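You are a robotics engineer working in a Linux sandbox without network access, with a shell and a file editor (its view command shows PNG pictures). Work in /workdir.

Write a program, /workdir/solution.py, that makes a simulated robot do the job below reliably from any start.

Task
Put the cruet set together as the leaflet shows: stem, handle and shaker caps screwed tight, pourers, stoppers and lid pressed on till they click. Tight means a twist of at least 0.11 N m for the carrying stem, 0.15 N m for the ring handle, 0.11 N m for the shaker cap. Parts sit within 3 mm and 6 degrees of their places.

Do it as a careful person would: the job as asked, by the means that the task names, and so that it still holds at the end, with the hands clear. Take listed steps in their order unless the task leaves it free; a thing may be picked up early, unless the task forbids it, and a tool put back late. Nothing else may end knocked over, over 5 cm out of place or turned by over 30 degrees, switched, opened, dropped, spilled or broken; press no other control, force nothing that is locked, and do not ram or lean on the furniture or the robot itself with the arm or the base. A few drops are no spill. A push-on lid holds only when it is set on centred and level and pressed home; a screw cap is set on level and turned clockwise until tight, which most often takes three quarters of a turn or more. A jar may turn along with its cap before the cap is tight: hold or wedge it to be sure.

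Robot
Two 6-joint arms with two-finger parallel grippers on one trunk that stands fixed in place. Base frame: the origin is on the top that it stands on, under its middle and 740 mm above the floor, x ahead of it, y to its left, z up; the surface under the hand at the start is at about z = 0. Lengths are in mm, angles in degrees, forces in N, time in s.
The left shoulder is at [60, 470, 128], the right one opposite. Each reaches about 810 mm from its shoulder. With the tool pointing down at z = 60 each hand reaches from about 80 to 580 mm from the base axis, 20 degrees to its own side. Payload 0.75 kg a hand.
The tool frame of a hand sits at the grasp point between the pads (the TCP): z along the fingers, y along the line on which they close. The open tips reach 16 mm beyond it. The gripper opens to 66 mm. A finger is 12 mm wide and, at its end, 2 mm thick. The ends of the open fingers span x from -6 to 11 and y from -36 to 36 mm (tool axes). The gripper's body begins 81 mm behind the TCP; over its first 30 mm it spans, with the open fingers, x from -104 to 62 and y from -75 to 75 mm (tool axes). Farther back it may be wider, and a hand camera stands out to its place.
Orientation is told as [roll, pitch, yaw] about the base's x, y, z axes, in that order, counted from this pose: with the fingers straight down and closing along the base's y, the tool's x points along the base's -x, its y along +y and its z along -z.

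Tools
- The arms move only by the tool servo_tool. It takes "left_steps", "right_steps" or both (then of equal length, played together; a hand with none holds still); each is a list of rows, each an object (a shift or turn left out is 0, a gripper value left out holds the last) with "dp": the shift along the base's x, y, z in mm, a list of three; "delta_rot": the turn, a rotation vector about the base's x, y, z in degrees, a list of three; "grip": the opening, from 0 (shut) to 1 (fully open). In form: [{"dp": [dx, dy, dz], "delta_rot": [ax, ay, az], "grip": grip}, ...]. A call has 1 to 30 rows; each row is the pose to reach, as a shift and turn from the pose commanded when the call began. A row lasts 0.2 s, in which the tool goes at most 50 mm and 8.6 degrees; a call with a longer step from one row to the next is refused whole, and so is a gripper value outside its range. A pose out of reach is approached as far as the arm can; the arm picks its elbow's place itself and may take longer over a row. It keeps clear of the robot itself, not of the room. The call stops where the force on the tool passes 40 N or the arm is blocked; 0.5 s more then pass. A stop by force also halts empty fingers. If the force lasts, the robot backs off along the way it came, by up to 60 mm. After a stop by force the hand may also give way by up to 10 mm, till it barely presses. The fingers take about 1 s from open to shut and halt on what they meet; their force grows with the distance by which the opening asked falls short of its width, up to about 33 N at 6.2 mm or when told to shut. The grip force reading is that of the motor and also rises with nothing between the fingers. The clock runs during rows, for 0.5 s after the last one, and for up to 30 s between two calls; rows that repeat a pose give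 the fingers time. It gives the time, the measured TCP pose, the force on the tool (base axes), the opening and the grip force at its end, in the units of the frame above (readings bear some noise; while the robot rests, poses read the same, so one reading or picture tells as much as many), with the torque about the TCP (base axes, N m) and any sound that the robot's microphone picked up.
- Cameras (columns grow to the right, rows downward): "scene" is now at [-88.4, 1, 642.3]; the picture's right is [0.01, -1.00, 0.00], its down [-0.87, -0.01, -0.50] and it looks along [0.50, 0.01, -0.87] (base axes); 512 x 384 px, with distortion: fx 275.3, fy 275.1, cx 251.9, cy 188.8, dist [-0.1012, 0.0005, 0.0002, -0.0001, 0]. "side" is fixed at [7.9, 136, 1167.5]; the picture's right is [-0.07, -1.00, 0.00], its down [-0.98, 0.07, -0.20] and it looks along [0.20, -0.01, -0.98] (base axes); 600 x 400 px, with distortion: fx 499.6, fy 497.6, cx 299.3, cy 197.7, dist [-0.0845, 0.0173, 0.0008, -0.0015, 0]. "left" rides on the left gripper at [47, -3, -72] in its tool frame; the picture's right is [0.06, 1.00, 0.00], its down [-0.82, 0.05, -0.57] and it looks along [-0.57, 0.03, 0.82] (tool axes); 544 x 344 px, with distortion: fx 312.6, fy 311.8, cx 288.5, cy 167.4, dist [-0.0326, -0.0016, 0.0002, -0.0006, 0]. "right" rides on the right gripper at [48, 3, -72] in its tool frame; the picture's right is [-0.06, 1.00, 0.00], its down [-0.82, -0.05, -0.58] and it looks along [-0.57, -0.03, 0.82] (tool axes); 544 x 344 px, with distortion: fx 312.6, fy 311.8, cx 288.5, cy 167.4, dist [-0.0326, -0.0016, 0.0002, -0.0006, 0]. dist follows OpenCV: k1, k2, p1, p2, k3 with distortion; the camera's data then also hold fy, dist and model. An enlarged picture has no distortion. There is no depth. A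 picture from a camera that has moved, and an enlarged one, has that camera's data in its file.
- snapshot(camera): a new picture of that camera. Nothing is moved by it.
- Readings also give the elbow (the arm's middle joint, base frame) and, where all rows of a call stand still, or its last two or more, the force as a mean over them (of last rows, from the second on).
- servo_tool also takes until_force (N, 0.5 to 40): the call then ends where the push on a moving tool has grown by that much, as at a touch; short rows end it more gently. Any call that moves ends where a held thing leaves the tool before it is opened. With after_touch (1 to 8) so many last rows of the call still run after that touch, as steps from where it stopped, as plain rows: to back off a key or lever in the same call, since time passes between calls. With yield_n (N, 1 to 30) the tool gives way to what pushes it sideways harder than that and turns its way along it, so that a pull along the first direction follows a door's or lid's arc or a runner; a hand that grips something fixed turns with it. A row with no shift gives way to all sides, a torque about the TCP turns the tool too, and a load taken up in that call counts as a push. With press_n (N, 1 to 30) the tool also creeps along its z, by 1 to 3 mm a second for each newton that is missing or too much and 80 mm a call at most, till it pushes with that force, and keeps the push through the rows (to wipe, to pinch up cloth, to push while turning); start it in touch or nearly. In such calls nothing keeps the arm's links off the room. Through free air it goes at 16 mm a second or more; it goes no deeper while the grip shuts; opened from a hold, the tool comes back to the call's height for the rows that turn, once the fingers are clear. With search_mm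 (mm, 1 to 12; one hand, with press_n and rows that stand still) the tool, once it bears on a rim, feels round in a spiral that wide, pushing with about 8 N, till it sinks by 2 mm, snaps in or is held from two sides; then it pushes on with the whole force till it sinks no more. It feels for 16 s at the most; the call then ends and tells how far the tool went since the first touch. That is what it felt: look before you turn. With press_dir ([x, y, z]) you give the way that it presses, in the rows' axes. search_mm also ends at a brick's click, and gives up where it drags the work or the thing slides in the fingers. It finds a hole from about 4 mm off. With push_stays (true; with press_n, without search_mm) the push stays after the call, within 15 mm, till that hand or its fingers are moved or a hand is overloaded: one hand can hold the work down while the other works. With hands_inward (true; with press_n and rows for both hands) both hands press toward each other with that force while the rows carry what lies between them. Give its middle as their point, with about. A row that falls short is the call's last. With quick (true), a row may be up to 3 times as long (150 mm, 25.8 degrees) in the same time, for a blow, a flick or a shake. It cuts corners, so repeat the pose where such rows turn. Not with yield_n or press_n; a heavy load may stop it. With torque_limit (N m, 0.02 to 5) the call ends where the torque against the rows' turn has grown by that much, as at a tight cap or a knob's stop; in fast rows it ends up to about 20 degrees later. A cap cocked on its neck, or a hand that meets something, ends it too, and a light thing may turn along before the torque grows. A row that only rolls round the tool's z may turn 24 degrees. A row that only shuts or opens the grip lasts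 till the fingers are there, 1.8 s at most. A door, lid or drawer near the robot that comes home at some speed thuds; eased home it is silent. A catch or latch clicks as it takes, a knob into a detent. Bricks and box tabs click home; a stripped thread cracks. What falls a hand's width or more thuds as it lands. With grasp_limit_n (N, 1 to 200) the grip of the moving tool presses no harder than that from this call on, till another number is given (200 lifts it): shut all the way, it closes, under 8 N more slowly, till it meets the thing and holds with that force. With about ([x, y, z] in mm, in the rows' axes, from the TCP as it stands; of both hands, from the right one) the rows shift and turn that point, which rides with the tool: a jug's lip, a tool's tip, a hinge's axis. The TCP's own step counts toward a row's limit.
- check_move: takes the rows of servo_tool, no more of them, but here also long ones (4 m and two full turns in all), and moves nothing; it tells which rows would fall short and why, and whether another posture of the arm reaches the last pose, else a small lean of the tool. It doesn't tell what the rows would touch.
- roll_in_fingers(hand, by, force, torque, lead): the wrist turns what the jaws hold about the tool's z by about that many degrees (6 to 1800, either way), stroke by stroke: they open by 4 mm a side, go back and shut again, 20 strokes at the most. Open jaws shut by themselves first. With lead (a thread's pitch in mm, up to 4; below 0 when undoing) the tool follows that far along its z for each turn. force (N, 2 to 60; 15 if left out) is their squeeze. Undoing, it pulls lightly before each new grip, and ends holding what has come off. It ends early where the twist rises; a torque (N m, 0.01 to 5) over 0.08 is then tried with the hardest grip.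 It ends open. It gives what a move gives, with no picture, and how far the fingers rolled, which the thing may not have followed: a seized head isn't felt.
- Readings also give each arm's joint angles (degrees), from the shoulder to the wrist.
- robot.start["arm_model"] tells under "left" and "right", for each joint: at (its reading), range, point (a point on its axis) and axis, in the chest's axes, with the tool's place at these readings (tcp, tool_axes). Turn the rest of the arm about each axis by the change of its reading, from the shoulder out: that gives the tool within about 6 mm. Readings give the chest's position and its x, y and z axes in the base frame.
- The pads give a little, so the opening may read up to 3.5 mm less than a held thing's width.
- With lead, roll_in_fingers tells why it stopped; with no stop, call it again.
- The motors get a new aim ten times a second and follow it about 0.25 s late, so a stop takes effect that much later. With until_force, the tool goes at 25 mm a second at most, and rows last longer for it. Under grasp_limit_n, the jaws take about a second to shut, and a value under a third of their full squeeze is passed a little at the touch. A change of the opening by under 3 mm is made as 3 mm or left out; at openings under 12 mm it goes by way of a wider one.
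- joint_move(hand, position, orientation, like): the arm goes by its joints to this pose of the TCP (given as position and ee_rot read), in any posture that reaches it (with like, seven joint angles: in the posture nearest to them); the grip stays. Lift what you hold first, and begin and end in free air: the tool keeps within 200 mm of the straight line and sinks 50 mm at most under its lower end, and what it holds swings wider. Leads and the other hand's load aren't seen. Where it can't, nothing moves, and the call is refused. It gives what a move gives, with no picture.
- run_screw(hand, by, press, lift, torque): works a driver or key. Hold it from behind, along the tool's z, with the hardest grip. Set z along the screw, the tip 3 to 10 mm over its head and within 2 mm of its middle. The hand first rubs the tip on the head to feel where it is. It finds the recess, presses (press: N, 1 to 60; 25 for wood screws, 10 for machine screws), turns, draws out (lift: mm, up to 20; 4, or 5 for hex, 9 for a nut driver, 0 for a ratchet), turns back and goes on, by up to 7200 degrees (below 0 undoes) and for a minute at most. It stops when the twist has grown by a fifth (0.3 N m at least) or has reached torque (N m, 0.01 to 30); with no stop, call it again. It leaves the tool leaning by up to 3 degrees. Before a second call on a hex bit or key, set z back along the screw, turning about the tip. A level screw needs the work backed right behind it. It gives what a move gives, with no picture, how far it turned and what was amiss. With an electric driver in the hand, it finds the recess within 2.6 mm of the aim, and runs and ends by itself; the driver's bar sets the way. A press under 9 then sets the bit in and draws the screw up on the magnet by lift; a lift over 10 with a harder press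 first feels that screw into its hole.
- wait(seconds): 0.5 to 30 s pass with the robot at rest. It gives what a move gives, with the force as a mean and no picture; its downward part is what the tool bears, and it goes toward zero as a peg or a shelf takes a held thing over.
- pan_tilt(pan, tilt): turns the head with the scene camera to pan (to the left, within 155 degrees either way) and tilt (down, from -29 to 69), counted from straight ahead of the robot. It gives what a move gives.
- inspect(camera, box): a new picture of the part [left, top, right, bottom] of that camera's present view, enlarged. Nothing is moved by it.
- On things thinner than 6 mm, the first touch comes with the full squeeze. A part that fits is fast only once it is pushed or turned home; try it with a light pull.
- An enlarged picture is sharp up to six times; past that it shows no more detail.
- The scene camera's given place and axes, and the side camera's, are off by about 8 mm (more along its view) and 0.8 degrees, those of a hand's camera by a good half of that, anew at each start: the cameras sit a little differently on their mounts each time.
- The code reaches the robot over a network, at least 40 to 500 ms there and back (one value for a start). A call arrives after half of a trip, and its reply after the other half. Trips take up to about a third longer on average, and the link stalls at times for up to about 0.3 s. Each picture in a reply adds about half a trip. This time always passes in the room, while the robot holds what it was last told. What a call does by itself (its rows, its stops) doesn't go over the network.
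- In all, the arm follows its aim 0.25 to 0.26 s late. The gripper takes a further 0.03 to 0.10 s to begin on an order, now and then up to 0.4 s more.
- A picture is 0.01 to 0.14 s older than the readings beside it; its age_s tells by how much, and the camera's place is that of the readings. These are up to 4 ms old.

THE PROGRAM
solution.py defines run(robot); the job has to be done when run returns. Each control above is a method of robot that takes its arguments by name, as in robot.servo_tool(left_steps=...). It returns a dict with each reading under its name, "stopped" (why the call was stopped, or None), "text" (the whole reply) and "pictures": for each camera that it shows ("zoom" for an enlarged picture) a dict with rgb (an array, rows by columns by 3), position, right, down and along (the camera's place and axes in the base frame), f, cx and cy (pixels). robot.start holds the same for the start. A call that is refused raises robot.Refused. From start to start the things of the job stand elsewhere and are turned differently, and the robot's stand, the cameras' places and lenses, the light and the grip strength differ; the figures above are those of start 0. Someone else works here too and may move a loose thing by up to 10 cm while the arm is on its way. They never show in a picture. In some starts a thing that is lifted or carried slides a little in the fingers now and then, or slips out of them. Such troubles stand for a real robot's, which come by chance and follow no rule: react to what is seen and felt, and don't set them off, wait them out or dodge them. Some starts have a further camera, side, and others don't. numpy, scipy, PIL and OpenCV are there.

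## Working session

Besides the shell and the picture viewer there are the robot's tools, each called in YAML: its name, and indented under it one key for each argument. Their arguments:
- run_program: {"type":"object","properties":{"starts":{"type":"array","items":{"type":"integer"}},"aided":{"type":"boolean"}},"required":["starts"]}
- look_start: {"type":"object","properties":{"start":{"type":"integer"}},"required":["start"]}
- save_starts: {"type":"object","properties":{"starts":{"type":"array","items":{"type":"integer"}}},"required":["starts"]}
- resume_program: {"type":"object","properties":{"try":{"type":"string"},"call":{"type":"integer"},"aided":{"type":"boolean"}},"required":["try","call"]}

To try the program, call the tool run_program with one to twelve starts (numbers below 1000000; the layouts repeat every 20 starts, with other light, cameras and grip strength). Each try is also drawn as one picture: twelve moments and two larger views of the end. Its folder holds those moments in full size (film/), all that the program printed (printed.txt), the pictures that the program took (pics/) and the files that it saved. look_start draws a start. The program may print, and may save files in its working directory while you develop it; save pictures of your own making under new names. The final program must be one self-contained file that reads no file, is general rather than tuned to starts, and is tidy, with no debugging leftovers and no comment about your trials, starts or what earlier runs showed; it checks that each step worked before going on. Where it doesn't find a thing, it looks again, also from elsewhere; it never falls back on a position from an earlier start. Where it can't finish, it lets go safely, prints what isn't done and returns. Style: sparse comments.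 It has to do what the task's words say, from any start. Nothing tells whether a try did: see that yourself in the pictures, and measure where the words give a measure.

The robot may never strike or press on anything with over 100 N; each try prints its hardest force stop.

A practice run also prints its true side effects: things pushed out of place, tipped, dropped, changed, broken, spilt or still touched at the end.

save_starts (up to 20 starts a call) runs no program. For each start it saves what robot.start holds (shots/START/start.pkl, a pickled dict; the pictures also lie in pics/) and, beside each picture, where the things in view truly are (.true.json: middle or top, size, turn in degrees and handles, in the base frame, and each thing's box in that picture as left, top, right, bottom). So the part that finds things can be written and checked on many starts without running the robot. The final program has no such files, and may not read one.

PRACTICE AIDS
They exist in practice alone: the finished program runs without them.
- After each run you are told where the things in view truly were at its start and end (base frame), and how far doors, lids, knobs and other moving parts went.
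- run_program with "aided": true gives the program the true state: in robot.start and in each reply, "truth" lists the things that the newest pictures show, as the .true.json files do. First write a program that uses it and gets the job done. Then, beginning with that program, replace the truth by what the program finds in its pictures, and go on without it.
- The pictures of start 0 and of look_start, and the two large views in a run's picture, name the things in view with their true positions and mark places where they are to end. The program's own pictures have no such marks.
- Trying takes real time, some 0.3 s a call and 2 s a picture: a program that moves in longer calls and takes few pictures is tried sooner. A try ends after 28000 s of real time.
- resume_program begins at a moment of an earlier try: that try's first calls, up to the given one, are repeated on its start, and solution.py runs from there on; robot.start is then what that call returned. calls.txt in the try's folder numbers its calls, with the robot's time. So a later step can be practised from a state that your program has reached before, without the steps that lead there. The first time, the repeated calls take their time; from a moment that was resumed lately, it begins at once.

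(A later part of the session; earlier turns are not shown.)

```bash
cd /workdir && cat src/job.py
```

```text
# ---------------------------------------------------------------- keeping track of the table

STEPS = [  # part, kind, tint, base; its height on the base when home, and when it first meets the mouth
    ('stem', STEM, 'steel', 'block', BLOCK_TOP, 46.0),
    ('oil cruet', OIL, 'green', 'block', POCKET_FLOOR, BLOCK_TOP),
    ('vinegar cruet', VINEGAR, 'red', 'block', POCKET_FLOOR, BLOCK_TOP),
    ('oil pourer', OIL_POURER, 'green', 'oil cruet', 93.0, 105.0),
    ('vinegar pourer', VINEGAR_POURER, 'red', 'vinegar cruet', 80.0, 92.0),
    ('oil stopper', STOPPER, 'green', 'oil pourer', 23.3, 37.2),
    ('vinegar stopper', STOPPER, 'red', 'vinegar pourer', 23.3, 37.2),
    ('salt shaker', SHAKER, 'white', 'block', POCKET_FLOOR, BLOCK_TOP),
    ('pepper shaker', SHAKER, 'black', 'block', POCKET_FLOOR, BLOCK_TOP),
    ('salt cap', CAP, 'grey', 'salt shaker', 52.5, 62.0),
    ('pepper cap', CAP, 'grey', 'pepper shaker', 52.5, 62.0),
    ('pot', POT, 'blue', 'block', POCKET_FLOOR, BLOCK_TOP),
    ('lid', LID, 'wood', 'pot', 62.0, 70.0),
    ('ring', RING, 'steel', 'stem', 120.0, 130.0)]
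THREADS = {STEM: (1440, 0.11), CAP: (540, 0.11), RING: (1440, 0.15)}  # length in degrees, twist when tight
PUSH_FITS = (*POURERS, STOPPER, LID)
TIPPY = (*POURERS, STOPPER)
SEEN, SURE = 0.4, 0.62


class Seat:
    """Where a part belongs on its base, and how deep it goes in or on from the first touch."""

    def __init__(self, base, place, depth):
        self.base, self.place, self.depth = base, place, depth

    @property
    def pose(self):
        return self.base.pose @ self.place


class Bench:
    """The things on the table as last seen, and the cameras and arms that look at them."""

    def __init__(self, robot):
        self.robot = robot
        self.arms = [Arm(robot, hand) for hand in SIDE]
        self.head_error = np.eye(4)
        self.block = Thing('block', BLOCK, 'wood')
        self.trays = [Thing('tray', TRAY, 'white') for _ in SIDE]
        self.cups = [Thing('cup', CUP, 'pale') for _ in SIDE]
        self.parts = {}
        for name, kind, tint, base, height, mouth in STEPS:
            part = self.parts[name] = Thing(name, kind, tint)
            part.seat = Seat(self.parts.get(base, self.block), frame([*SEATS.get(name, (0, 0)), height]), mouth - height)

    def things(self):
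        return [t for t in (self.block, *self.trays, *self.parts.values(), *self.cups) if t.pose is not None]

    def move_block(self, T):
        self.block.pose = T
        for part in self.parts.values():
            if part.base:
                part.pose = part.base.pose @ part.place

    def far_edge(self):
        return max([apply(t.pose, sheet(*(BLOCK_HALF if t is self.block else TRAY_HALF), 0))[:, 0].max()
                    for t in self.things() if t.kind in (BLOCK, TRAY)], default=480.0)

    def room(self, *skip):
        """The table and what stands on it; what lies behind the trays is given a wide berth."""
        skip, far = [*skip, *(arm.load for arm in self.arms)], self.far_edge()
        prisms = FIXTURES + [p for t in self.things() if t not in skip for p in t.prisms()]
        prisms += [(0, 0, 0, 2000, 2000, 0, -3 if self.things() else 150),
                   (far + 540, 0, 0, 500, 2000, 0, 130), (far + 570, 0, 0, 500, 2000, 0, 320)]
        return Room(prisms)

    def travel(self, arm, T):
        arm.anchor()
        arm.follow(route(self.room(), arm, T))

    def park(self, *arms):
        for arm in arms:
            state = state_of(arm.pose)
            lean = np.clip(state[5], -25, 25) if arm.load else 0
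            T = frame_of([250, 540 * SIDE[arm.hand], 240, 20 * SIDE[arm.hand], 0, lean])
            if np.linalg.norm(state[:3] - T[:3, 3]) > 35:
                self.travel(arm, T)

    def make_way(self, arm):
        self.park(*(other for other in self.arms if other is not arm))

    def overview(self):
        self.park(*self.arms)
        view = panorama(self.robot)
        view.camera = self.head_error @ view.camera
        return view

    def survey(self, view):
        """Checks in the head camera's view that everything is where it was, and seeks what is not."""
        finder = Finder(view)
        for thing in (self.block, *self.trays):
            fit, poses = Fit(None, 0.0, 0), stances(thing.kind, False)
            if thing.pose is not None:
                fit = finder.judge(thing, thing.pose, 8, self.things())
                poses = [T for T in poses if thing is not self.block or T[:3, 0] @ thing.pose[:3, 0] > 0]
            if fit.share < 0.5:
                fit = max(fit, finder.locate(thing, poses, (50, -480), (520, 480)), key=lambda f: f.share)
            log('   survey', thing.name, round(fit.share, 2))
            if fit.share > 0.3:
                thing.pose = standing(view.on_level(view.project(fit.pose[:3, 3]), 0), bearing(fit.pose[:, 0]))
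                finder.accept(thing)
            elif thing is self.block:
                raise Setback('the block is not to be seen')
        self.move_block(self.block.pose)
        missing, held = [], [arm.load for arm in self.arms]
        for part in sorted(self.parts.values(), key=lambda p: (list(TINTS).index(p.tint), -p.kind.height)):
            if part not in held:
                fit = Fit(None, 0.0, 0) if part.pose is None else finder.judge(part, part.pose, 3, self.things())
                SHARES.append(f'{part.name[:3]}{part.name.split()[-1][:2]}={fit.share:.2f}')  # dev
                if fit.share < SEEN:
                    missing.append(part)
                    continue
                if not part.base:
                    part.pose = rested(part.kind, fit.pose)
                finder.accept(part)
        log('   survey', *SHARES); SHARES.clear()
        self.seek(finder, missing, (0, -560), (self.far_edge() + 30, 560))
        for cup, tray in zip(self.cups, self.trays):
            if tray.pose is not None:
                fit = finder.locate(cup, stances(CUP, False), tray.pose[:2, 3] - 90, tray.pose[:2, 3] + 90)
                cup.pose = rested(CUP, fit.pose) if fit.share > 0.55 else None
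                log('   survey cup', round(fit.share, 2), fit.pose is not None and apply(inv(tray.pose), fit.pose[:3, 3]))

    def seek(self, finder, missing, low, high):
        """Searches for parts between two corners: first for sure matches, then for doubtful and toppled ones."""
        for least in (SURE, SEEN + 0.05):
            for part in missing:
                if part not in finder.known and (least == SURE or not part.done):
                    fit = finder.locate(part, stances(part.kind, part.kind in TIPPY or least < SURE), low, high)
                    log('   seek', part.name, round(fit.share, 2), fit.pose is not None and (fit.pose[:3, 3], fit.pose[:3, 2]), TRUE(part, fit.pose))
                    if fit.share > least:
                        part.pose, part.base, part.done = rested(part.kind, fit.pose), None, False
                        finder.accept(part)

    def look_around(self, part):
        """Searches the table with the hands' cameras for a part that the head does not see."""
        for x, y in itertools.product((280, 140, 400), (260, -260, 80, -80, 420, -420)):
            arm, target = self.arms[y < 0], np.array([x, y, 0.0])
            T = lookout(self.room(), arm, target, 0, 20, 300)
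            if T is not None and arm.load is None:
                self.make_way(arm)
                self.travel(arm, T)
                arm.open_to(66)
                finder = Finder(arm.view(padded(target[None], 130)))
                for thing in self.things():
                    finder.accept(thing)
                self.seek(finder, [part], target[:2] - 130, target[:2] + 130)
                if part.pose is not None:
                    return
        part.not_at.clear()
        raise Setback(f'the {part.name} is not to be found')

    def calibrate(self):
        """Finds each arm's joint offsets, and the block's place, from views of the block in varied postures."""
        seen, guess, x = [], self.block.pose, np.zeros(15)

        def block_at(x):
            return step_pose(guess, np.r_[x[12:14], 0, 0, 0, x[14]])

        def misfit(x):
            out = [x[:12] / np.tile([1, 0.7, 0.7, 2.5, 2, 3], 2), x[12:] / [8, 8, 1.5]]
            for k, q, camera, pose, weight in seen:
                truly = fk(self.arms[k].hand, q + x[6 * k:6 * k + 6]) @ self.arms[k].mount
                out.append(weight @ pose_gap(camera @ inv(truly) @ block_at(x), pose))
            return np.concatenate(out)

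        for k, arm in enumerate(self.arms):
            arm.find_mount()
            arm.open_to(66)
            for posture in ((0, 0, 290), (-70, -20, 260), (-140, 15, 270), (0, -35, 240), (70, 10, 260), (140, 25, 290)):
                T = lookout(self.room(), arm, apply(self.block.pose, BLOCK_TOP * Z), *posture)
                if T is None:
                    continue
                self.travel(arm, T)
                view = arm.view(padded(apply(self.block.pose, BLOCK.points), 25))
                fit = refine([view], BLOCK.shapes, self.block.pose, belief(20, 3), search=35)
                fit = refine([view], BLOCK.shapes, self.block.pose, belief(20, 3), start=fit.pose)
                if fit.share > SURE and fit.count > 80:
                    spread = np.linalg.inv(fit.information + 1e-6 * np.eye(6)) + np.diag([0.25] * 3 + [0.02] * 3)
                    seen.append((k, ik(arm.hand, arm.read), view.camera, fit.pose,
                                 np.linalg.inv(np.linalg.cholesky(spread))))
                    x = optimize.least_squares(misfit, x, loss='soft_l1', f_scale=1.5).x
                    self.arms[0].offsets, self.arms[1].offsets = x[:6], x[6:12]
                    self.block.pose = block_at(x)
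            self.park(arm)
            if sum(entry[0] == k for entry in seen) < 3:
                raise Setback(f'the {arm.hand} camera has too few views of the block')
        log('CALIBRATED', len(seen), x, np.abs(misfit(x)).max(), TRUE(self.block))

    def prepare(self):
        """Finds the things, and brings the arms and the head camera into agreement about them."""
        self.robot.pan_tilt(pan=0, tilt=60)
        view = self.overview()
        self.survey(view)
        before = refine([view], BLOCK.shapes, self.block.pose, belief(12, [1, 1, 8])).pose
        self.calibrate()
        view = self.overview()
        after = refine([view], BLOCK.shapes, before, belief(12, [1, 1, 8]))
        if after.share < 0.5 or np.linalg.norm(view.project(after.pose[:3, 3]) - view.project(before[:3, 3])) > 2:
            raise Setback('the block was moved while the arms were being calibrated')
        change = self.block.pose @ inv(after.pose)
        self.head_error, view.camera = change @ self.head_error, change @ view.camera
        for thing in (*self.trays, *self.parts.values()):
            thing.pose = None
        self.survey(view)
        first, second = self.parts['salt cap'], self.parts['pepper cap']
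        if first.pose is not None and second.pose is not None:
            salt, pepper = (self.parts[name].pose for name in ('salt shaker', 'pepper shaker'))
            if salt is not None and pepper is not None and (first.pose - second.pose)[:3, 3] @ (salt - pepper)[:3, 3] < 0:
                first.pose, second.pose = second.pose, first.pose

    def examine(self, arm, thing, search=10.0, about=None, others=()):
        """Fits a thing that is not in the hand to a new picture, from its pose and from any others given."""
        kind, screen = thing.kind, screens(thing, thing.pose, self.things())
        view = arm.view(padded(apply(thing.pose, kind.points), search + 3))
        options = []
        for T in (thing.pose, *others):
            pivot = (apply(T, kind.height / 2 * Z) if about is None else about) - T[:3, 3]
            prior = belief([6, 6, 1.5], [0.5, 0.5, 8] if T[2, 2] > 0.9 else [3, 3, 15], pivot=pivot)
            fit = refine([view], kind.shapes, T, prior, screen, search)
            options.append((-fit.share, T, prior, fit.pose))
        _, T, prior, start = cheapest(options)
        if others: log('   options', [(round(-o[0], 2), round(bearing(o[3][:, 2])) if o[3][2, 2] < .9 else 'up') for o in sorted(options, key=lambda o: o[0])[:7]])  # dev
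        return refine([view], kind.shapes, T, prior, screen, start=start)

    def examine_load(self, arm):
        """Fits the held thing to a new picture; it may have slid or swung between the pads."""
        part = arm.load
        view = arm.view(padded(apply(part.pose, part.kind.points), 8))
        tool = arm.pose
        T = tool @ arm.in_hand
        prior = belief([3, 0.4, 3], [0.8, 4, 1.5], tool[:3, :3], apply(tool, PAD) - T[:3, 3])
        fit = refine([view], part.kind.shapes, T, prior, search=7)
        fit = refine([view], part.kind.shapes, T, prior, start=fit.pose)
        if fit.share > SEEN:
            arm.in_hand, part.pose = inv(tool) @ fit.pose, fit.pose

    def sight(self, arm, thing, point, search=7.0):
        """Where a point of the set truly is, as a frame; the whole set is then taken to be shifted alike."""
        fit = self.examine(arm, thing, search, about=apply(thing.pose, point))
        if fit.share < SEEN:
            raise Setback(f'the {thing.name} is not where it was seen')
        found = standing(apply(fit.pose, point), bearing(fit.pose[:, 0]))
        T = shifted(self.block.pose, (found[:3, 3] - apply(thing.pose, point)) * [1, 1, 0])
        self.move_block(spun(T, bearing((inv(T) @ found)[:, 0]), found[:3, 3]) if thing is self.block else T)
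        return found


# ---------------------------------------------------------------- the job

class Job(Bench):

    def __init__(self, robot):
        super().__init__(robot)
        self.chance, self.setbacks = np.random.default_rng(1), 0
        self.origin = None

    def whim(self):
        """A cost at random, so that a step which has failed is tried another way."""
        return self.chance.uniform(0, 3 * self.setbacks)

    def best_take(self, room, arm, part, lean):
        kind, options = part.kind, []
        for spin, cost in grip_spins(kind, part.pose):
            T = part.pose @ grasp(kind, spin, lean)
            cost += awkwardness(room, arm.hand, T, kind.width + 2 * PLAY, way_out(kind, part.pose, T))
            options.append((cost + self.whim(), T))
        return cheapest(options)

    def best_put(self, room, arm, part, in_hand):
        """The best tool frame for bringing a held part home; the ring would rather lie along the block."""
        kind, seat, options = part.kind, part.seat, []
        for spin in range(0, 360, 90 if kind is SHAKER else 15):
            pose = seat.pose @ standing([0, 0, 0], spin)
            T = pose @ inv(in_hand)
            cost = awkwardness(room, arm.hand, T, kind.width + 2 * PLAY, way_out(kind, pose, T), (seat.depth + 24) * Z)
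            options.append((cost + self.whim() + 6 * (kind is RING and spin % 180 > 0), T))
< truncated lines 284-350 >
..., 15]).max() < 1:
                break
        else:
            raise Setback(f'the {part.name} cannot be made out')
        take = part.pose @ inv(planned) @ take
        self.descend(arm, part, take, kind.width + 2 * PLAY)
        self.grip(arm, part, kind.width)
        in_hand = inv(arm.pose) @ part.pose
        in_hand[1, 3] -= apply(in_hand, kind.grip_height * Z)[1]
        self.origin, part.turned, part.snapped = part.pose, 0.0, False
        arm.load, arm.in_hand = part, in_hand
        part.not_at.clear()
        self.examine_load(arm)
        arm.glide(take, shifted(take, 30 * Z), stride=6)
        return arm

    def put_back(self, arm):
        part = arm.load
        self.examine_load(arm)
        put = self.origin @ inv(arm.in_hand)
        self.make_way(arm)
        self.travel(arm, shifted(put, 30 * Z))
        arm.settle(shifted(put, 20 * Z), arm.in_hand[:3, 3])
        arm.glide(shifted(put, 20 * Z), shifted(put, -1.5 * Z))
        self.let_go(arm, part, part.kind.width + 2 * PLAY)

    def seating(self, arm, goal, like):
        """The tool frame near the given one that brings the held part to a goal."""
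        spin = bearing((inv(goal) @ like @ arm.in_hand)[:, 0])
        if arm.load.kind is SHAKER:
            spin = 90 * round(spin / 90)
        return goal @ standing([0, 0, 0], spin) @ inv(arm.in_hand)

    def insert(self, arm):
        """Carries the held part over its seat and feels it into the mouth."""
        part, seat = arm.load, arm.load.seat
        self.examine_load(arm)
        cost, put = self.best_put(self.room(), arm, part, arm.in_hand)
        if cost == np.inf:
            self.put_back(arm)
            raise Setback(f'the {part.name} cannot be set down as it is held')
        self.make_way(arm)
        self.travel(arm, shifted(put, (seat.depth + 24) * Z))
        arm.heard.clear()
        for k in range(12):
            if k % 4 == 0:
                self.examine_load(arm)
                goal = self.sight(arm, seat.base, seat.place[:3, 3])
            else:
                self.examine_load(arm)
            put, across = self.seating(arm, goal, put), put[:3, 1]
            swing = np.radians(137.5 * k)
            nudge = 0.75 * np.sqrt(k) * (np.cos(swing) * np.cross(Z, across) + 0.6 * np.sin(swing) * across)
            above, below = (shifted(put, nudge + (seat.depth + dz) * Z) for dz in (4, -7))
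            arm.settle(above, arm.in_hand[:3, 3])
            log('   above', k, nudge[:2], part.pose[:3, 3] - goal[:3, 3])
            arm.glide(above, below, stride=3)
            log('   peck', k, part.pose[:3, 3] - goal[:3, 3], 'mouth', seat.depth, 'across', across)
            if part.pose[2, 3] < goal[2, 3] + seat.depth - 3:
                break
            arm.glide(below, shifted(above, (20 if k % 4 == 3 else 8) * Z))
        else:
            raise Setback(f'the {part.name} does not go into its place')
        arm.glide(below, shifted(put, nudge - 2 * Z), stride=3)
        log('   seated', part.name, 'pecks', k + 1, part.pose[:3, 3] - goal[:3, 3], part.pose[:3, 2])
        part.base = seat.base
        part.place = seat.place @ standing([0, 0, 0], bearing((inv(seat.pose) @ part.pose)[:, 0]))
        part.place[2, 3] += np.clip(part.pose[2, 3] - goal[2, 3], 0, seat.depth - 3) * (part.kind in (*THREADS, *PUSH_FITS))
        self.let_go(arm, part, part.kind.width + 2 * PLAY)
        part.snapped = bool(arm.heard & {'snap', 'click'})
        self.move_block(self.block.pose)
        fit = self.examine(arm, part, search=5)
        off = fit.pose[:3, 3] - goal[:3, 3]
        log('   placed', part.name, round(fit.share, 2), off, TRUE(part, fit.pose), TRUE(seat.base))
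        if fit.share > SEEN and (np.hypot(off[0], off[1]) > 5 or off[2] > max(seat.depth / 2, 8)):
            part.pose, part.base = rested(part.kind, fit.pose), None
            raise Setback(f'the {part.name} does not sit in its place')
        if fit.share < SEEN:
            raise Setback(f'the {part.name} is not where it was put')

    def swing(self, room, arm, part, hold, lean):
        """The widest range of headings, from high to low, through which a hand can turn on a part."""
        upright = standing(part.pose[:3, 3])
        best, run = [], []
        for heading in bearing(upright[:3, 3] - shoulder(arm.hand)) + np.arange(150, -151, -10):
            T = upright @ grasp(hold, heading, lean)
            free = (strain(arm.hand, shifted(T, 12 * Z)) < 6 and body_clearance(room, arm.hand, T) > 9
                    and room.clearance(apply(T, finger_points(self.gape(part)))) > 2.5)
            run = run + [heading] if free else []
            best = max(best, run, key=len)
        return (best[0], best[-1]) if best else (0, 0)

    def gape(self, part):
        return 62 if part.kind is RING else part.kind.width + 2 * PLAY

    def plan_turning(self, part):
        """The arm, its lean, its range of headings for each hold, and the tool frame by which it comes and goes.

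        The ring is held by its foot; where that leaves less than a half turn, across its hoop in between.
        """
        room, kind, best = self.room(part), part.kind, (np.inf,)
        for lean, arm in itertools.product((0, -8, 8, -15, 15, -22, 22, -29), self.arms):
            cost = (lean / 5) ** 2 + np.linalg.norm(part.middle - shoulder(arm.hand)) / 200 + self.whim()
            if cost > best[0] or not fits_in_hand(kind, lean):
                continue
            ranges = {kind: self.swing(room, arm, part, kind, lean)}
            (high, low), least = ranges[kind], 40
            width = high - low
            if kind is RING and width < 200:
                top, bottom = ranges[HOOP] = self.swing(room, arm, part, HOOP, lean)
                width, least = min(high - bottom, top - low, top - bottom + 20) - 20, 80
            if width < least:
                continue
            doors = [standing(part.pose[:3, 3]) @ grasp(kind, heading, lean + more)
                     for heading in np.arange(low, high + 1, 20) for more in (0, -10, -20) if fits_in_hand(kind, lean + more)]
            entry, door = cheapest([(awkwardness(room, arm.hand, T, self.gape(part), way_out(kind, part.pose, T))
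                                     + ((state_of(T)[5] - lean) / 12) ** 2, T) for T in doors])
            best = cheapest([best, (cost + 400 / width + entry / 3, arm, lean, ranges, door)])
        if best[0] == np.inf:
            raise Setback(f'neither hand has room to turn the {part.name}')
        log('SCREW', part.name, round(best[0], 1), best[1].hand, best[2], np.round(list(best[3].values())).tolist(), state_of(best[4]))
        return best[1:]

    def screw(self, part):
        """Turns a part in strokes, and in small steps toward the thread's end, till its twist has risen enough."""
        kind, (thread, tight) = part.kind, THREADS[part.kind]
        arm, lean, ranges, door = self.plan_turning(part)

        def tool(height, heading, lean):
            R = turn(heading * Z) @ turn(lean * Y) @ DOWN
            return frame(part.pose[:3, 3] + height * Z - R @ PAD, R)

        def look():
            found = self.sight(arm, part, kind.grip_height * Z)
            part.place = part.place @ standing([0, 0, 0], bearing((inv(part.pose) @ found)[:, 0]) * (kind is RING))
            self.move_block(self.block.pose)
            log('   look', found[:3, 3] - kind.grip_height * Z, round(bearing(found[:, 0])), TRUE(part), TRUE(self.block))

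        def shift_to(goal):
            arm.open_to(self.gape(part))
            arm.anchor()
            if arm.play([tool(*(here + (goal - here) * k)) for k in np.linspace(0, 1, 2 + int(max(abs(goal - here)) / 8))]):
                raise Setback(f'the {arm.hand} hand was stopped')
            return goal

        def stroke_from(hold):
            high, low = ranges[hold]
            start = high - (high - bearing(part.pose[:, 0]) - 90 * (hold is HOOP)) % 180 if kind is RING else high
            return low - start, hold, start

        middle, (heading, _, tilt) = np.mean(ranges[kind]), state_of(door)[3:]
        here = entry = np.array([kind.grip_height, middle + wrap(heading - middle), tilt])
        self.make_way(arm)
        self.travel(arm, shifted(door, way_out(kind, part.pose, door)))
        arm.open_to(min(self.gape(part) + 20, 66))
        look()
        self.descend(arm, part, tool(*here), self.gape(part))
        arm.heard.clear()
        felt, wary, limit = [], False, max(thread, part.turned) + 400
        while part.turned < limit and not part.done and 'crack' not in arm.heard:
            room_left, hold, start = cheapest(map(stroke_from, ranges))
            if room_left > -10:
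                break
            here = shift_to(np.array([hold.grip_height, start, lean]))
            look()
            if np.linalg.norm(apply(arm.pose, PAD) - apply(tool(*here), PAD)) > 1.5:
                arm.settle(tool(*here), PAD, within=1.2)
            self.grip(arm, part, hold.width)
            while here[1] > ranges[hold][1] + 4 and part.turned < limit and not part.done:
                free = 0 if wary else thread - 70 - part.turned
                step = min(here[1] - ranges[hold][1], max(min(free, 100), 6))
                headings = np.linspace(here[1], here[1] - step, 2 + int(step / 7.5))[1:]
                stop = arm.command([arm.aim_for(tool(here[0], h, lean), force=3) for h in headings], torque_limit=0.3)
                gone = step - wrap(state_of(arm.pose)[3] - headings[-1]) if stop else step
                here, part.turned = here - [0, gone, 0], part.turned + gone
                part.place = part.place @ standing([0, 0, 0], -gone)
                part.place[2, 3] = part.seat.place[2, 3] + 4 * max(0, 1 - part.turned / thread)
                self.move_block(self.block.pose)
                felt.append(arm.twist)
                if len(felt) > 8:
                    rise = np.array(felt[-5:]) - np.percentile(felt, 30) - tight
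                    part.done = min(rise[-2:]) > 0.06 and rise[-1] > 0.12 or rise.mean() > 0.04 or rise[-1] > 0.25
                log('   stroke', round(gone), round(part.turned), 'twist', round(arm.twist, 2), apply(arm.pose, PAD) - apply(tool(*here), PAD), stop or '')
                if stop:
                    wary = True
                    break
        here = shift_to(entry)
        self.let_go(arm, part, self.gape(part))
        look()
        if not part.done:
            raise Setback(f'the {part.name} does not get tight')

    def press(self, part):
        """Presses a part home with the fingertips, harder and harder till it snaps in."""
        kind = part.kind
        top, opening = (23.3, 13) if kind in POURERS else (kind.height, 0)
        room, rise, best = self.room(part), (kind.height - top + 24) * Z, (np.inf,)
        for lean, arm in itertools.product((0, -5, 5, -10, 10, -15, 15, -20, 20, -25, 25), self.arms):
            for spin in range(0, 360, 15) if (lean / 6) ** 2 < best[0] else ():
                R = turn(spin * Z) @ turn(lean * Y) @ DOWN
                cost = awkwardness(room, arm.hand, frame(apply(part.pose, top * Z) - R @ NAIL, R), opening, rise)
                best = cheapest([best, (cost + (lean / 6) ** 2 + self.whim(), arm, R)])
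        if best[0] == np.inf:
            raise Setback(f'neither hand can press on the {part.name}')
        _, arm, R = best
        log('PRESS', part.name, round(best[0], 1), arm.hand, state_of(frame(R=R))[3:])
        self.make_way(arm)
        self.travel(arm, frame(apply(part.pose, top * Z) - R @ NAIL + rise, R))
        arm.open_to(kind.width + 20)
        T = frame(self.sight(arm, part, top * Z)[:3, 3] - R @ NAIL, R)
        arm.open_to(opening)
        above = shifted(T, rise - 19 * Z)
        arm.settle(above, NAIL)
        arm.heard.clear()
        arm.glide(above, T)
        for force in range(5, 60, 5):
            stop = arm.command([arm.aim_for(T, force - less) for less in (3, 1.5, 0)])
            log('   press', force, pose_gap(arm.pose, T), arm.reply[arm.hand + '_contact_force'], stop or '', arm.heard or '')
            if stop or arm.heard:
                break
        if not stop:
            arm.command([arm.aim_for(T, force * share) for share in (0.6, 0.3, 0)])
        arm.glide(T, shifted(T, rise), stride=8)
        if not arm.heard & {'snap', 'click'}:
            raise Setback(f'the {part.name} has not clicked')
        part.snapped, part.place[2, 3] = True, part.seat.place[2, 3]

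    def mount(self, part):
        self.survey(self.overview())
        if part.pose is None:
            self.look_around(part)
        if not part.base:
            self.insert(next((arm for arm in self.arms if arm.load), None) or self.fetch(part))
        if part.kind in THREADS:
            self.screw(part)
        if part.kind in PUSH_FITS and not part.snapped:
            self.press(part)
        part.done = True

    def withdraw(self, keep):
        """Takes the hands up and out of the way; what they hold is put back unless it is to be kept."""
        for arm in self.arms:
            if arm.load:
                arm.shut()
            elif arm.width < 56 and arm.reply[arm.hand + '_grip_force'] > 5:
                arm.open_to(arm.width + 2 * PLAY + 1)
            arm.anchor()
            here = arm.pose
            ways = [rise * Z for rise in (70, 45, 20) if strain(arm.hand, shifted(here, rise * Z)) < np.inf]
            if ways and self.room().clearance(apply(here, finger_points(arm.width)) - 20 * Z) < 25:
                arm.glide(here, shifted(here, ways[0]), stride=10)
            if arm.load and not keep:
                self.put_back(arm)
        self.park(*self.arms)

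    def persist(self, step, *arguments):
        """Tries a step several times; tells whether it worked."""
        for self.setbacks in range(7):
            try:
                if self.setbacks:
                    self.withdraw(keep=self.setbacks % 3 > 0)
                step(*arguments)
                return True
            except (Setback, self.robot.Refused) as setback:
                print(f'Setback: {setback}')
                log('SETBACK', setback)
        return False

    def assemble(self):
        """Mounts the parts in their order, till a last look finds them all in place."""
        for _ in range(2 * len(self.parts)):
            if all(part.done for part in self.parts.values()):
                self.persist(lambda: self.survey(self.overview()))
            part = next((part for part in self.parts.values() if not part.done), None)
            if part: checkpoint(self, part.name.replace(' ', '_'))  # dev
            if part is None or not self.persist(self.mount, part):
                return


def run(robot):
    job = Job(robot)
    if job.persist(job.prepare):
        job.assemble()
    job.persist(job.withdraw, False)
    undone = [name for name, part in job.parts.items() if not part.done]
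    print('Not done: ' + ', '.join(undone) if undone else 'The cruet set is put together.')
```

```bash
cd /workdir && sed -n 280,355p src/job.py
```

```text
            pose = seat.pose @ standing([0, 0, 0], spin)
            T = pose @ inv(in_hand)
            cost = awkwardness(room, arm.hand, T, kind.width + 2 * PLAY, way_out(kind, pose, T), (seat.depth + 24) * Z)
            options.append((cost + self.whim() + 6 * (kind is RING and spin % 180 > 0), T))
        return cheapest(options)

    def choose(self, part):
        """The arm and the tool frame with which a part is best taken, with a view to setting it down.

        A lean below zero brings the camera low, where it judges distance badly.
        """
        if part.upright:
            leans = [((lean / (15 if lean > 0 else 12)) ** 2, lean) for lean in range(-50, 55, 5)]
        else:
            leans = [(((lean - 68) / 15) ** 2 + 6 * (s < 0), s * lean) for lean in range(45, 110, 6) for s in (-1, 1)]
        room, best = self.room(part), (np.inf, None, None)
        for (cost, lean), arm in itertools.product(sorted(leans), self.arms):
            if cost < best[0] and fits_in_hand(part.kind, lean):
                first, take = self.best_take(room, arm, part, lean)
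                if cost + first < best[0]:
                    second, put = self.best_put(room, arm, part, inv(take) @ part.pose)
                    if cost + first + second < best[0]: PLAN[:] = [lean, cost, first, second, state_of(take), state_of(put)]  # dev
                    best = cheapest([best, (cost + first + second, arm, take)])
        if best[1] is None:
            raise Setback(f'neither arm can bring the {part.name} to its place')
        log('CHOOSE', part.name, best[1].hand, *[np.round(v, 1) for v in PLAN])
        return best[1:]

    def descend(self, arm, part, take, opening):
        """Brings the open fingers from above a part to either side of it."""
        out = way_out(part.kind, part.pose, take)
        arm.open_to(opening)
        above = shifted(take, out - 8 * unit(out))
        arm.settle(above, PAD, within=1.2)
        if np.linalg.norm(out) > 45:
            arm.glide(above, shifted(take, 8 * unit(out)), stride=12)
            above = shifted(take, 6 * unit(out))
            arm.settle(above, PAD, within=0.9)
        arm.glide(above, take, stride=7)

    def grip(self, arm, part, width):
        arm.shut()
        if abs(arm.width - width + 1.5) > 3.5:
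            raise Setback(f'the {part.name} is not between the fingers')

    def let_go(self, arm, part, opening):
        """Opens the fingers and draws them clear."""
        here, arm.load = arm.pose, None
        arm.open_to(opening)
        arm.glide(here, shifted(here, way_out(part.kind, part.pose, here)), stride=10)

    def fetch(self, part):
        """Looks at a part from close by and picks it up; returns the arm that holds it."""
        kind = part.kind
        for _ in range(3):
            (arm, take), planned = self.choose(part), part.pose
            self.make_way(arm)
            self.travel(arm, shifted(take, way_out(kind, planned, take)))
            arm.open_to(min(kind.width + 30, 66))
            spot = np.r_[part.middle[:2], ground(part.middle[None], self.things())]
            unsure = kind in TIPPY or not part.upright
            fit = self.examine(arm, part, others=[shifted(T, spot) for T in stances(kind, True)] if unsure else ())
            if fit.share < SEEN:
                part.not_at.append(spot)
                part.pose = None
                raise Setback(f'the {part.name} is not where it was seen')
            part.pose = rested(kind, fit.pose)
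            if part.upright and not kind.period:
                part.pose = standing(part.pose[:3, 3], bearing(planned[:, 0]))
            log('   found', pose_gap(part.pose, planned), TRUE(part))
            if np.abs(pose_gap(part.pose, planned) / [12, 12, 12, 15, 15, 15]).max() < 1:
                break
        else:
            raise Setback(f'the {part.name} cannot be made out')
        take = part.pose @ inv(planned) @ take
        self.descend(arm, part, take, kind.width + 2 * PLAY)
```

```bash
cd /workdir && cat src/arm.py src/plan.py
```

```text
# ---------------------------------------------------------------- cameras and arms

class Setback(Exception):
    """A step did not work out and has to be begun again."""


def enlarge(robot, name, camera, points, least=1 / 6):
    """A picture of the part of a camera's view that holds the given points."""
    lens = robot.start['pictures'][name]
    size = np.array(lens['rgb'].shape[1::-1], float)
    c = apply(inv(camera), points)
    xy = np.clip(c[:, :2] / np.maximum(c[:, 2:], 10), -1.1, 1.1)
    uv = xy * (1 + lens['dist'][0] * (xy ** 2).sum(1, keepdims=True)) * lens['f'] + [lens['cx'], lens['cy']]
    low, high = np.clip(uv.min(0), 0, size), np.clip(uv.max(0), 0, size)
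    half = size / 2 * np.clip(max((high - low) / size), least, 1)
    centre = np.clip((low + high) / 2, half, size - half)
    box = np.clip(np.round(np.r_[centre - half, centre + half]), 0, np.r_[size, size])
    return robot.inspect(camera=name, box=[int(b) for b in box])['pictures']['zoom']


def padded(points, margin):
    return np.concatenate([points + s * margin * axis for s in (-1, 1) for axis in (X, Y)])


def between(hand, a, b, stride, swing):
    """Tool frames along the line from one set of joint angles (left out) to another, in steps no longer than given."""
    rough = [fk(hand, q) for q in np.linspace(a, b, 6)]
    gaps = np.array([pose_gap(T, U) for T, U in zip(rough, rough[1:])]).reshape(-1, 2, 3)
    n = int(5 * (np.linalg.norm(gaps, axis=2) / [stride, swing]).max()) + 1
    return [fk(hand, q) for q in np.linspace(a, b, n + 1)[1:]]


class Arm:
    """One arm. Its poses are true ones: the readings, corrected by the calibrated joint offsets.

    aim is the commanded pose, and sag is how far the joints rest from it when nothing is touched.
    """

    SAG = np.array([0, 0.65, 0.45, 0, 0, 0])
    GIVE = np.array([0.3, 0.18, 0.18, 2.0, 2.0, 3.0])

    def __init__(self, robot, hand):
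        self.robot, self.hand = robot, hand
        self.offsets, self.sag = np.zeros(6), self.SAG
        self.load = self.in_hand = None
        self.heard = set()
        self.note({**robot.start, 'text': ''})
        self.aim, self.adrift = self.aim_for(self.pose), True
        self.nominal = self.mount = inv(self.read) @ camera_frame(robot.start['pictures'][hand])

    def note(self, reply):
        self.reply, self.read = reply, read_pose(reply, self.hand)
        self.width = reply[self.hand + '_width']
        self.heard.update(sound for sound in ('snap', 'click', 'crack') if sound in reply['text'])
        if self.load:
            self.load.pose = self.pose @ self.in_hand

    @property
    def pose(self):
        return fk(self.hand, ik(self.hand, self.read) + self.offsets)

    def aim_for(self, T, force=0.0):
        """The command that brings the tool to a frame, where it bears down with a force."""
        q = ik(self.hand, T) - self.offsets
        if force:
            levers = np.array([(fk(self.hand, q + 0.01 * e) - fk(self.hand, q))[2, 3] for e in np.eye(6)])
            q = q - self.GIVE * force * levers / np.radians(0.01) / 1000
        return fk(self.hand, q - self.sag)

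    def anchor(self):
        """Sets the command anew in free air, since a stop leaves it unknown."""
        self.sag = self.SAG
        if self.adrift:
            aim = self.aim_for(self.pose)
            rot = Rotation.from_matrix(aim[:3, :3] @ DOWN).as_euler('xyz', degrees=True)
            try:
                self.note(self.robot.joint_move(hand=self.hand, position=aim[:3, 3].tolist(), orientation=rot.tolist(),
                                                like=list(self.reply[self.hand + '_joint angles'])))
                self.aim, self.adrift = aim, False
            except self.robot.Refused:
                pass

    def send(self, rows, **options):
        self.note(self.robot.servo_tool(**{self.hand + '_steps': rows}, **options))
        if self.reply['stopped']:
            self.aim, self.adrift = self.read, True
        if self.load and self.width < self.load.kind.width - 7:
            lost, self.load = self.load, None
            lost.pose = None
            raise Setback(f'the {lost.name} has slipped out of the fingers')
        return self.reply['stopped']

    def command(self, aims, **options):
        """Runs through commanded frames; tells why it stopped early, if it did."""
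        path = [self.aim]
        for T in aims:
            last, gap = path[-1], pose_gap(T, path[-1])
            n = int(max(np.linalg.norm(gap[:3]) / 45, np.linalg.norm(gap[3:]) / 8.2)) + 1
            path += [step_pose(last, gap * k / n) for k in range(1, n + 1)]
        for part in np.array_split(path[1:], 1 + (len(path) - 2) // 30):
            gaps = [pose_gap(T, self.aim).tolist() for T in part]
            self.aim = part[-1]
            if self.send([{'dp': g[:3], 'delta_rot': g[3:]} for g in gaps], **options):
                return self.reply['stopped']
        return None

    def play(self, poses, **options):
        return self.command([self.aim_for(T) for T in poses], **options)

    def follow(self, postures):
        """Moves through free air along a path of joint angles, starting and ending gently."""
        path = [fk(self.hand, postures[0])]
        path += [T for a, b in zip(postures, postures[1:]) for T in between(self.hand, a, b, 38.0, 7.5)]
        first, last = (step_pose(T, pose_gap(U, T) / 2) for T, U in (path[:2], path[-2:]))
        if self.play([first, *path[1:-1], last, path[-1], path[-1]]):
            raise Setback(f'the {self.hand} arm was stopped on its way')

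    def trim(self, T, gain=1.0):
        """Learns the sag from how far the tool rests from a frame that it was sent to."""
        self.sag = self.sag + gain * np.clip(wrap(ik(self.hand, self.pose) - ik(self.hand, T)), -2, 2)

    def settle(self, T, point, within=0.6):
        """Brings a point of the tool exactly to where it lies at T, ready for a move downward.

        It comes in from above and from one side every time, so that the joints' friction acts alike.
        """
        run_up = [fk(self.hand, ik(self.hand, shifted(T, 8 * share * Z)) - [0.5 * share, 0, 0, 0, 0, 0])
                  for share in (1, 1, 0.6, 0.25, 0)]
        for k, gain in enumerate((0.9, 0.7, 0.6, 0.6, 0.6, 0.6)):
            if self.play(run_up):
                raise Setback(f'the {self.hand} arm was stopped while lining up')
            miss = apply(self.pose, point) - apply(T, point)
            if np.hypot(miss[0], miss[1]) < within * (1 + 0.15 * k) and abs(miss[2]) < 1.5 + 0.2 * k:
                return
            self.trim(T, gain)

    def glide(self, a, b, stride=4.0):
        """Moves straight from one tool frame to a nearby one."""
        gap = pose_gap(b, a)
        n = int(max(np.linalg.norm(gap[:3]) / stride, np.linalg.norm(gap[3:]) / 6)) + 1
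        if self.play([step_pose(a, gap * min(k, n) / n) for k in range(1, n + 2)]):
            raise Setback(f'the {self.hand} hand was stopped')

    @property
    def twist(self):
        """The torque against a clockwise turn, with the wrist's own friction in it."""
        return -self.read[:3, 2] @ self.reply[self.hand + '_torque']

    def open_to(self, width):
        if abs(width - self.width) > 2:
            self.send([{'grip': float(np.clip(width / 66.0, 0, 1))}], grasp_limit_n=200)

    def shut(self):
        self.send([{'grip': 0.0}] * 3, grasp_limit_n=200)

    def view(self, points, least=0.35, masked=True):
        picture = enlarge(self.robot, self.hand, self.pose @ self.mount, points, least)
        self.read = camera_frame(picture) @ inv(self.nominal)
        tool = self.pose
        view = View(picture, tool @ self.mount)
        if masked:
            pts = finger_points(self.width, (TIP, -10, -50))
            for finger in (pts[pts[:, 1] >= 0], pts[pts[:, 1] <= 0]):
                uv = np.clip(view.project(apply(tool, finger)), -9000, 9000)
                cv2.fillConvexPoly(view.covered, cv2.convexHull(uv.astype(np.int32)), 1)
            view.covered = cv2.dilate(view.covered, np.ones((2 * int(view.f / 150) + 1,) * 2, np.uint8))
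        return view

    def find_mount(self):
        """Finds where the camera really sits from the fingers in its picture."""
        for width in (40, 30, 52):
            self.open_to(width)
            tool = self.pose
            view = self.view(apply(tool, padded(finger_points(self.width, (TIP, -15)), 6)), masked=False)
            view.camera = self.nominal
            starts = [frame(d * self.nominal[:3, 2]) for d in range(-24, 25, 4)]
            fit = max((refine([view], [Fingers(self.width)], np.eye(4), belief(8, 0.5), search=14, start=T)
                       for T in starts), key=lambda f: f.share)
            if fit.share > 0.8:
                self.mount = inv(fit.pose) @ self.nominal
                return
        raise Setback(f'the {self.hand} camera does not show its fingers')


# ---------------------------------------------------------------- planning

class Room:
    """What stands in the way, as upright prisms."""

    def __init__(self, prisms):
        self.prisms = np.array(prisms, float).reshape(-1, 7)

    def gaps(self, points):
        """How far each point is from the nearest prism, up to 30."""
        p = self.prisms
        if len(points):
            low, high = points.min(0), points.max(0)
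            reach = np.hypot(p[:, 3], p[:, 4]) + p[:, 5] + 30
            aside = np.abs(p[:, :2] - np.clip(p[:, :2], low[:2], high[:2])).max(1)
            p = p[(p[:, 6] > low[2] - 30) & (aside < reach)]
        c, s = np.cos(np.radians(p[:, 2])), np.sin(np.radians(p[:, 2]))
        dx, dy = points[:, :1] - p[:, 0], points[:, 1:2] - p[:, 1]
        u, v = np.abs(dx * c + dy * s) - p[:, 3], np.abs(dy * c - dx * s) - p[:, 4]
        flat = np.sqrt(np.maximum(u, 0) ** 2 + np.maximum(v, 0) ** 2) + np.minimum(np.maximum(u, v), 0) - p[:, 5]
        up = points[:, 2:] - p[:, 6]
        apart = np.sqrt(np.maximum(flat, 0) ** 2 + np.maximum(up, 0) ** 2) + np.minimum(np.maximum(flat, up), 0)
        return apart.min(1, initial=30.0)

    def clearance(self, points):
        return float(self.gaps(points).min())


def body_clearance(room, hand, T):
    """Clearance of the gripper's body, the wrist and the forearm."""
    elbow, wrist, _ = links(hand, ik(hand, T))
    forearm = wrist + np.outer(np.linspace(0, 0.7, 6), elbow - wrist)
    return min(room.clearance(apply(T, HOUSING)), room.clearance(padded(forearm - 25 * Z, 30)))


def route(room, arm, goal):
    """A free path of joint angles from where the arm stands to a tool frame; open vessels are kept upright."""
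    hand, start, parts = arm.hand, arm.pose, finger_points(arm.width)
    if arm.load:
        parts = np.r_[parts, apply(arm.in_hand, arm.load.kind.points)]

    def clearance(T):
        return min(room.clearance(apply(T, parts)), body_clearance(room, hand, T))

    def tilt(T):
        return angle((T @ arm.in_hand)[:3, 2], Z) if arm.load and arm.load.kind in VESSELS else 0

    ends, most_tilt = [(T[:3, 3], clearance(T) - 2) for T in (start, goal)], max(45, tilt(start) + 5, tilt(goal) + 5)

    def free(a, b, margin):
        steps = between(hand, a, b, 15.0, 7.0)
        for T in steps[::-1]:
            need = min(margin, *(c + 0.2 * np.linalg.norm(T[:3, 3] - p) for p, c in ends))
            if tilt(T) > most_tilt or clearance(T) < need:
                return False
        return True

    first, last = ik(hand, start), ik(hand, goal)
    for rise in (None, 0, 35, 70, 110):
        vias = [] if rise is None else [shifted(T, (max(start[2, 3], goal[2, 3]) + rise - T[2, 3]) * Z) for T in (start, goal)]
        path = [first, *(np.clip(ik(hand, T), *JOINT_RANGE) for T in vias), last]
        if all(free(a, b, 22.0) for a, b in zip(path, path[1:])):
            return path
    path = explore(first, last, lambda a, b: free(a, b, 20.0)) or explore(first, last, lambda a, b: free(a, b, 12.0))
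    if not path:
        raise Setback(f'the {hand} arm finds no free way')
    return path


def explore(first, last, free, tries=700):
    """Grows random trees of postures from both ends till they meet; returns the shortened path, if any."""
    chance, weight = np.random.default_rng(), np.array([3, 3, 2, 1, 1, 0.7])
    low = np.maximum(np.minimum(first, last) - [25, 40, 10, 35, 25, 35], JOINT_RANGE[0])
    high = np.minimum(np.maximum(first, last) + [25, 10, 50, 35, 25, 35], JOINT_RANGE[1])
    trees = [[[first]], [[last]]]

    def grow(tree, q):
        branch = min(tree, key=lambda b: np.linalg.norm((b[-1] - q) * weight))
        for step in np.linspace(branch[-1], q, 2 + int(np.linalg.norm((branch[-1] - q) * weight) / 25))[1:]:
            if not free(branch[-1], step):
                return branch, False
            branch = branch + [step]
            tree.append(branch)
        return branch, True

    for k in range(tries):
        one, _ = grow(trees[k % 2], chance.uniform(low, high))
        other, met = grow(trees[1 - k % 2], one[-1])
        if met:
            rest, path = (other + one[::-1]) if k % 2 else (one + other[::-1]), [first]
            while len(rest) > 1:
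                rest = rest[next((i for i in range(len(rest) - 1, 1, -1) if free(rest[0], rest[i])), 1):]
                path.append(rest[0])
            return path
    return None


PAD, NAIL = np.array([1.5, 0.0, TIP - 4]), np.array([3.5, 0.0, TIP])
PLAY = 4.5


def grasp(kind, spin, lean):
    """The tool in a thing's own frame, with the pads at its grip."""
    R = turn(spin * Z) @ turn(lean * Y) @ DOWN
    return frame(kind.grip_height * Z - R @ PAD, R)


def grip_spins(kind, pose):
    """The ways round its own axis that a thing can be gripped, each with its cost.

    On a round thing that lies, the jaws may bank to keep clear of a neighbour.
    """
    if abs(pose[2, 2]) > 0.7:
        return [(spin, 0.0) for spin in range(0, 360, kind.period or 15)]
    level = bearing(pose[:3, :3].T @ np.cross(Z, pose[:3, 2]))
    return [(level + side + bank, (bank / 12) ** 2) for side in (-90, 90)
            for bank in ((0,) if kind.period else (0, -9, 9, -17, 17, -25, 25))]


def way_out(kind, pose, T):
    """The shift that takes open fingers clear of a thing: upward, or backward if the tool lies low."""
    way = unit(Z - T[:3, 1] * T[2, 1]) if T[2, 2] < -0.7 else -T[:3, 2]
    return way * (((apply(pose, kind.points) - apply(T, PAD)) @ way).max() + 20)


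def awkwardness(room, hand, T, opening, *shifts):
    """The cost of working at a tool frame and of reaching it by the given shifts."""
    cost = 0.7 * strain(hand, T) + 0.5 * max(strain(hand, shifted(T, d)) for d in shifts)
    body = body_clearance(room, hand, T) if cost < 60 else 0
    if body < 5:
        return np.inf
    fingers = room.clearance(apply(T, finger_points(opening)))
    return cost + (max(0, 7 - fingers) / 2) ** 2 + 3 * max(0, 2 - fingers) ** 2 + (max(0, 22 - body) / 5) ** 2


def lookout(room, arm, target, roll, lean, distance):
    """A tool frame, near the one asked for, from which the hand's camera sees a target; else None."""
    ahead, options = bearing(target - shoulder(arm.hand)), []
    for other, extra in itertools.product(range(-40, 50, 5), (0, 40, 80)):
        T = frame_of([0, 0, 0, ahead + roll, 0, other])
        T = shifted(T, target - apply(T, arm.mount[:3, 3] + (distance + extra) * unit([-0.36, 0, 0.93])))
        cost = strain(arm.hand, T) + ((other - lean) / 12) ** 2 + extra / 30
        if (cost < 40 and T[2, 3] > 130 and body_clearance(room, arm.hand, T) > 29
                and room.clearance(apply(T, finger_points(66)) - 25 * Z) > 29):
            options.append((cost, T))
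    return cheapest(options)[1] if options else None


def cheapest(options):
    return min(options, key=lambda option: option[0])


def fits_in_hand(kind, lean):
    """Whether a thing gripped at this lean stays clear of the gripper's body."""
    points = apply(inv(grasp(kind, 0, lean)), kind.points)
    return not any(np.all((points > np.array(low) - 6) & (points < np.array(high) + 6), axis=1).any()
                   for low, high in HOUSINGS)
```

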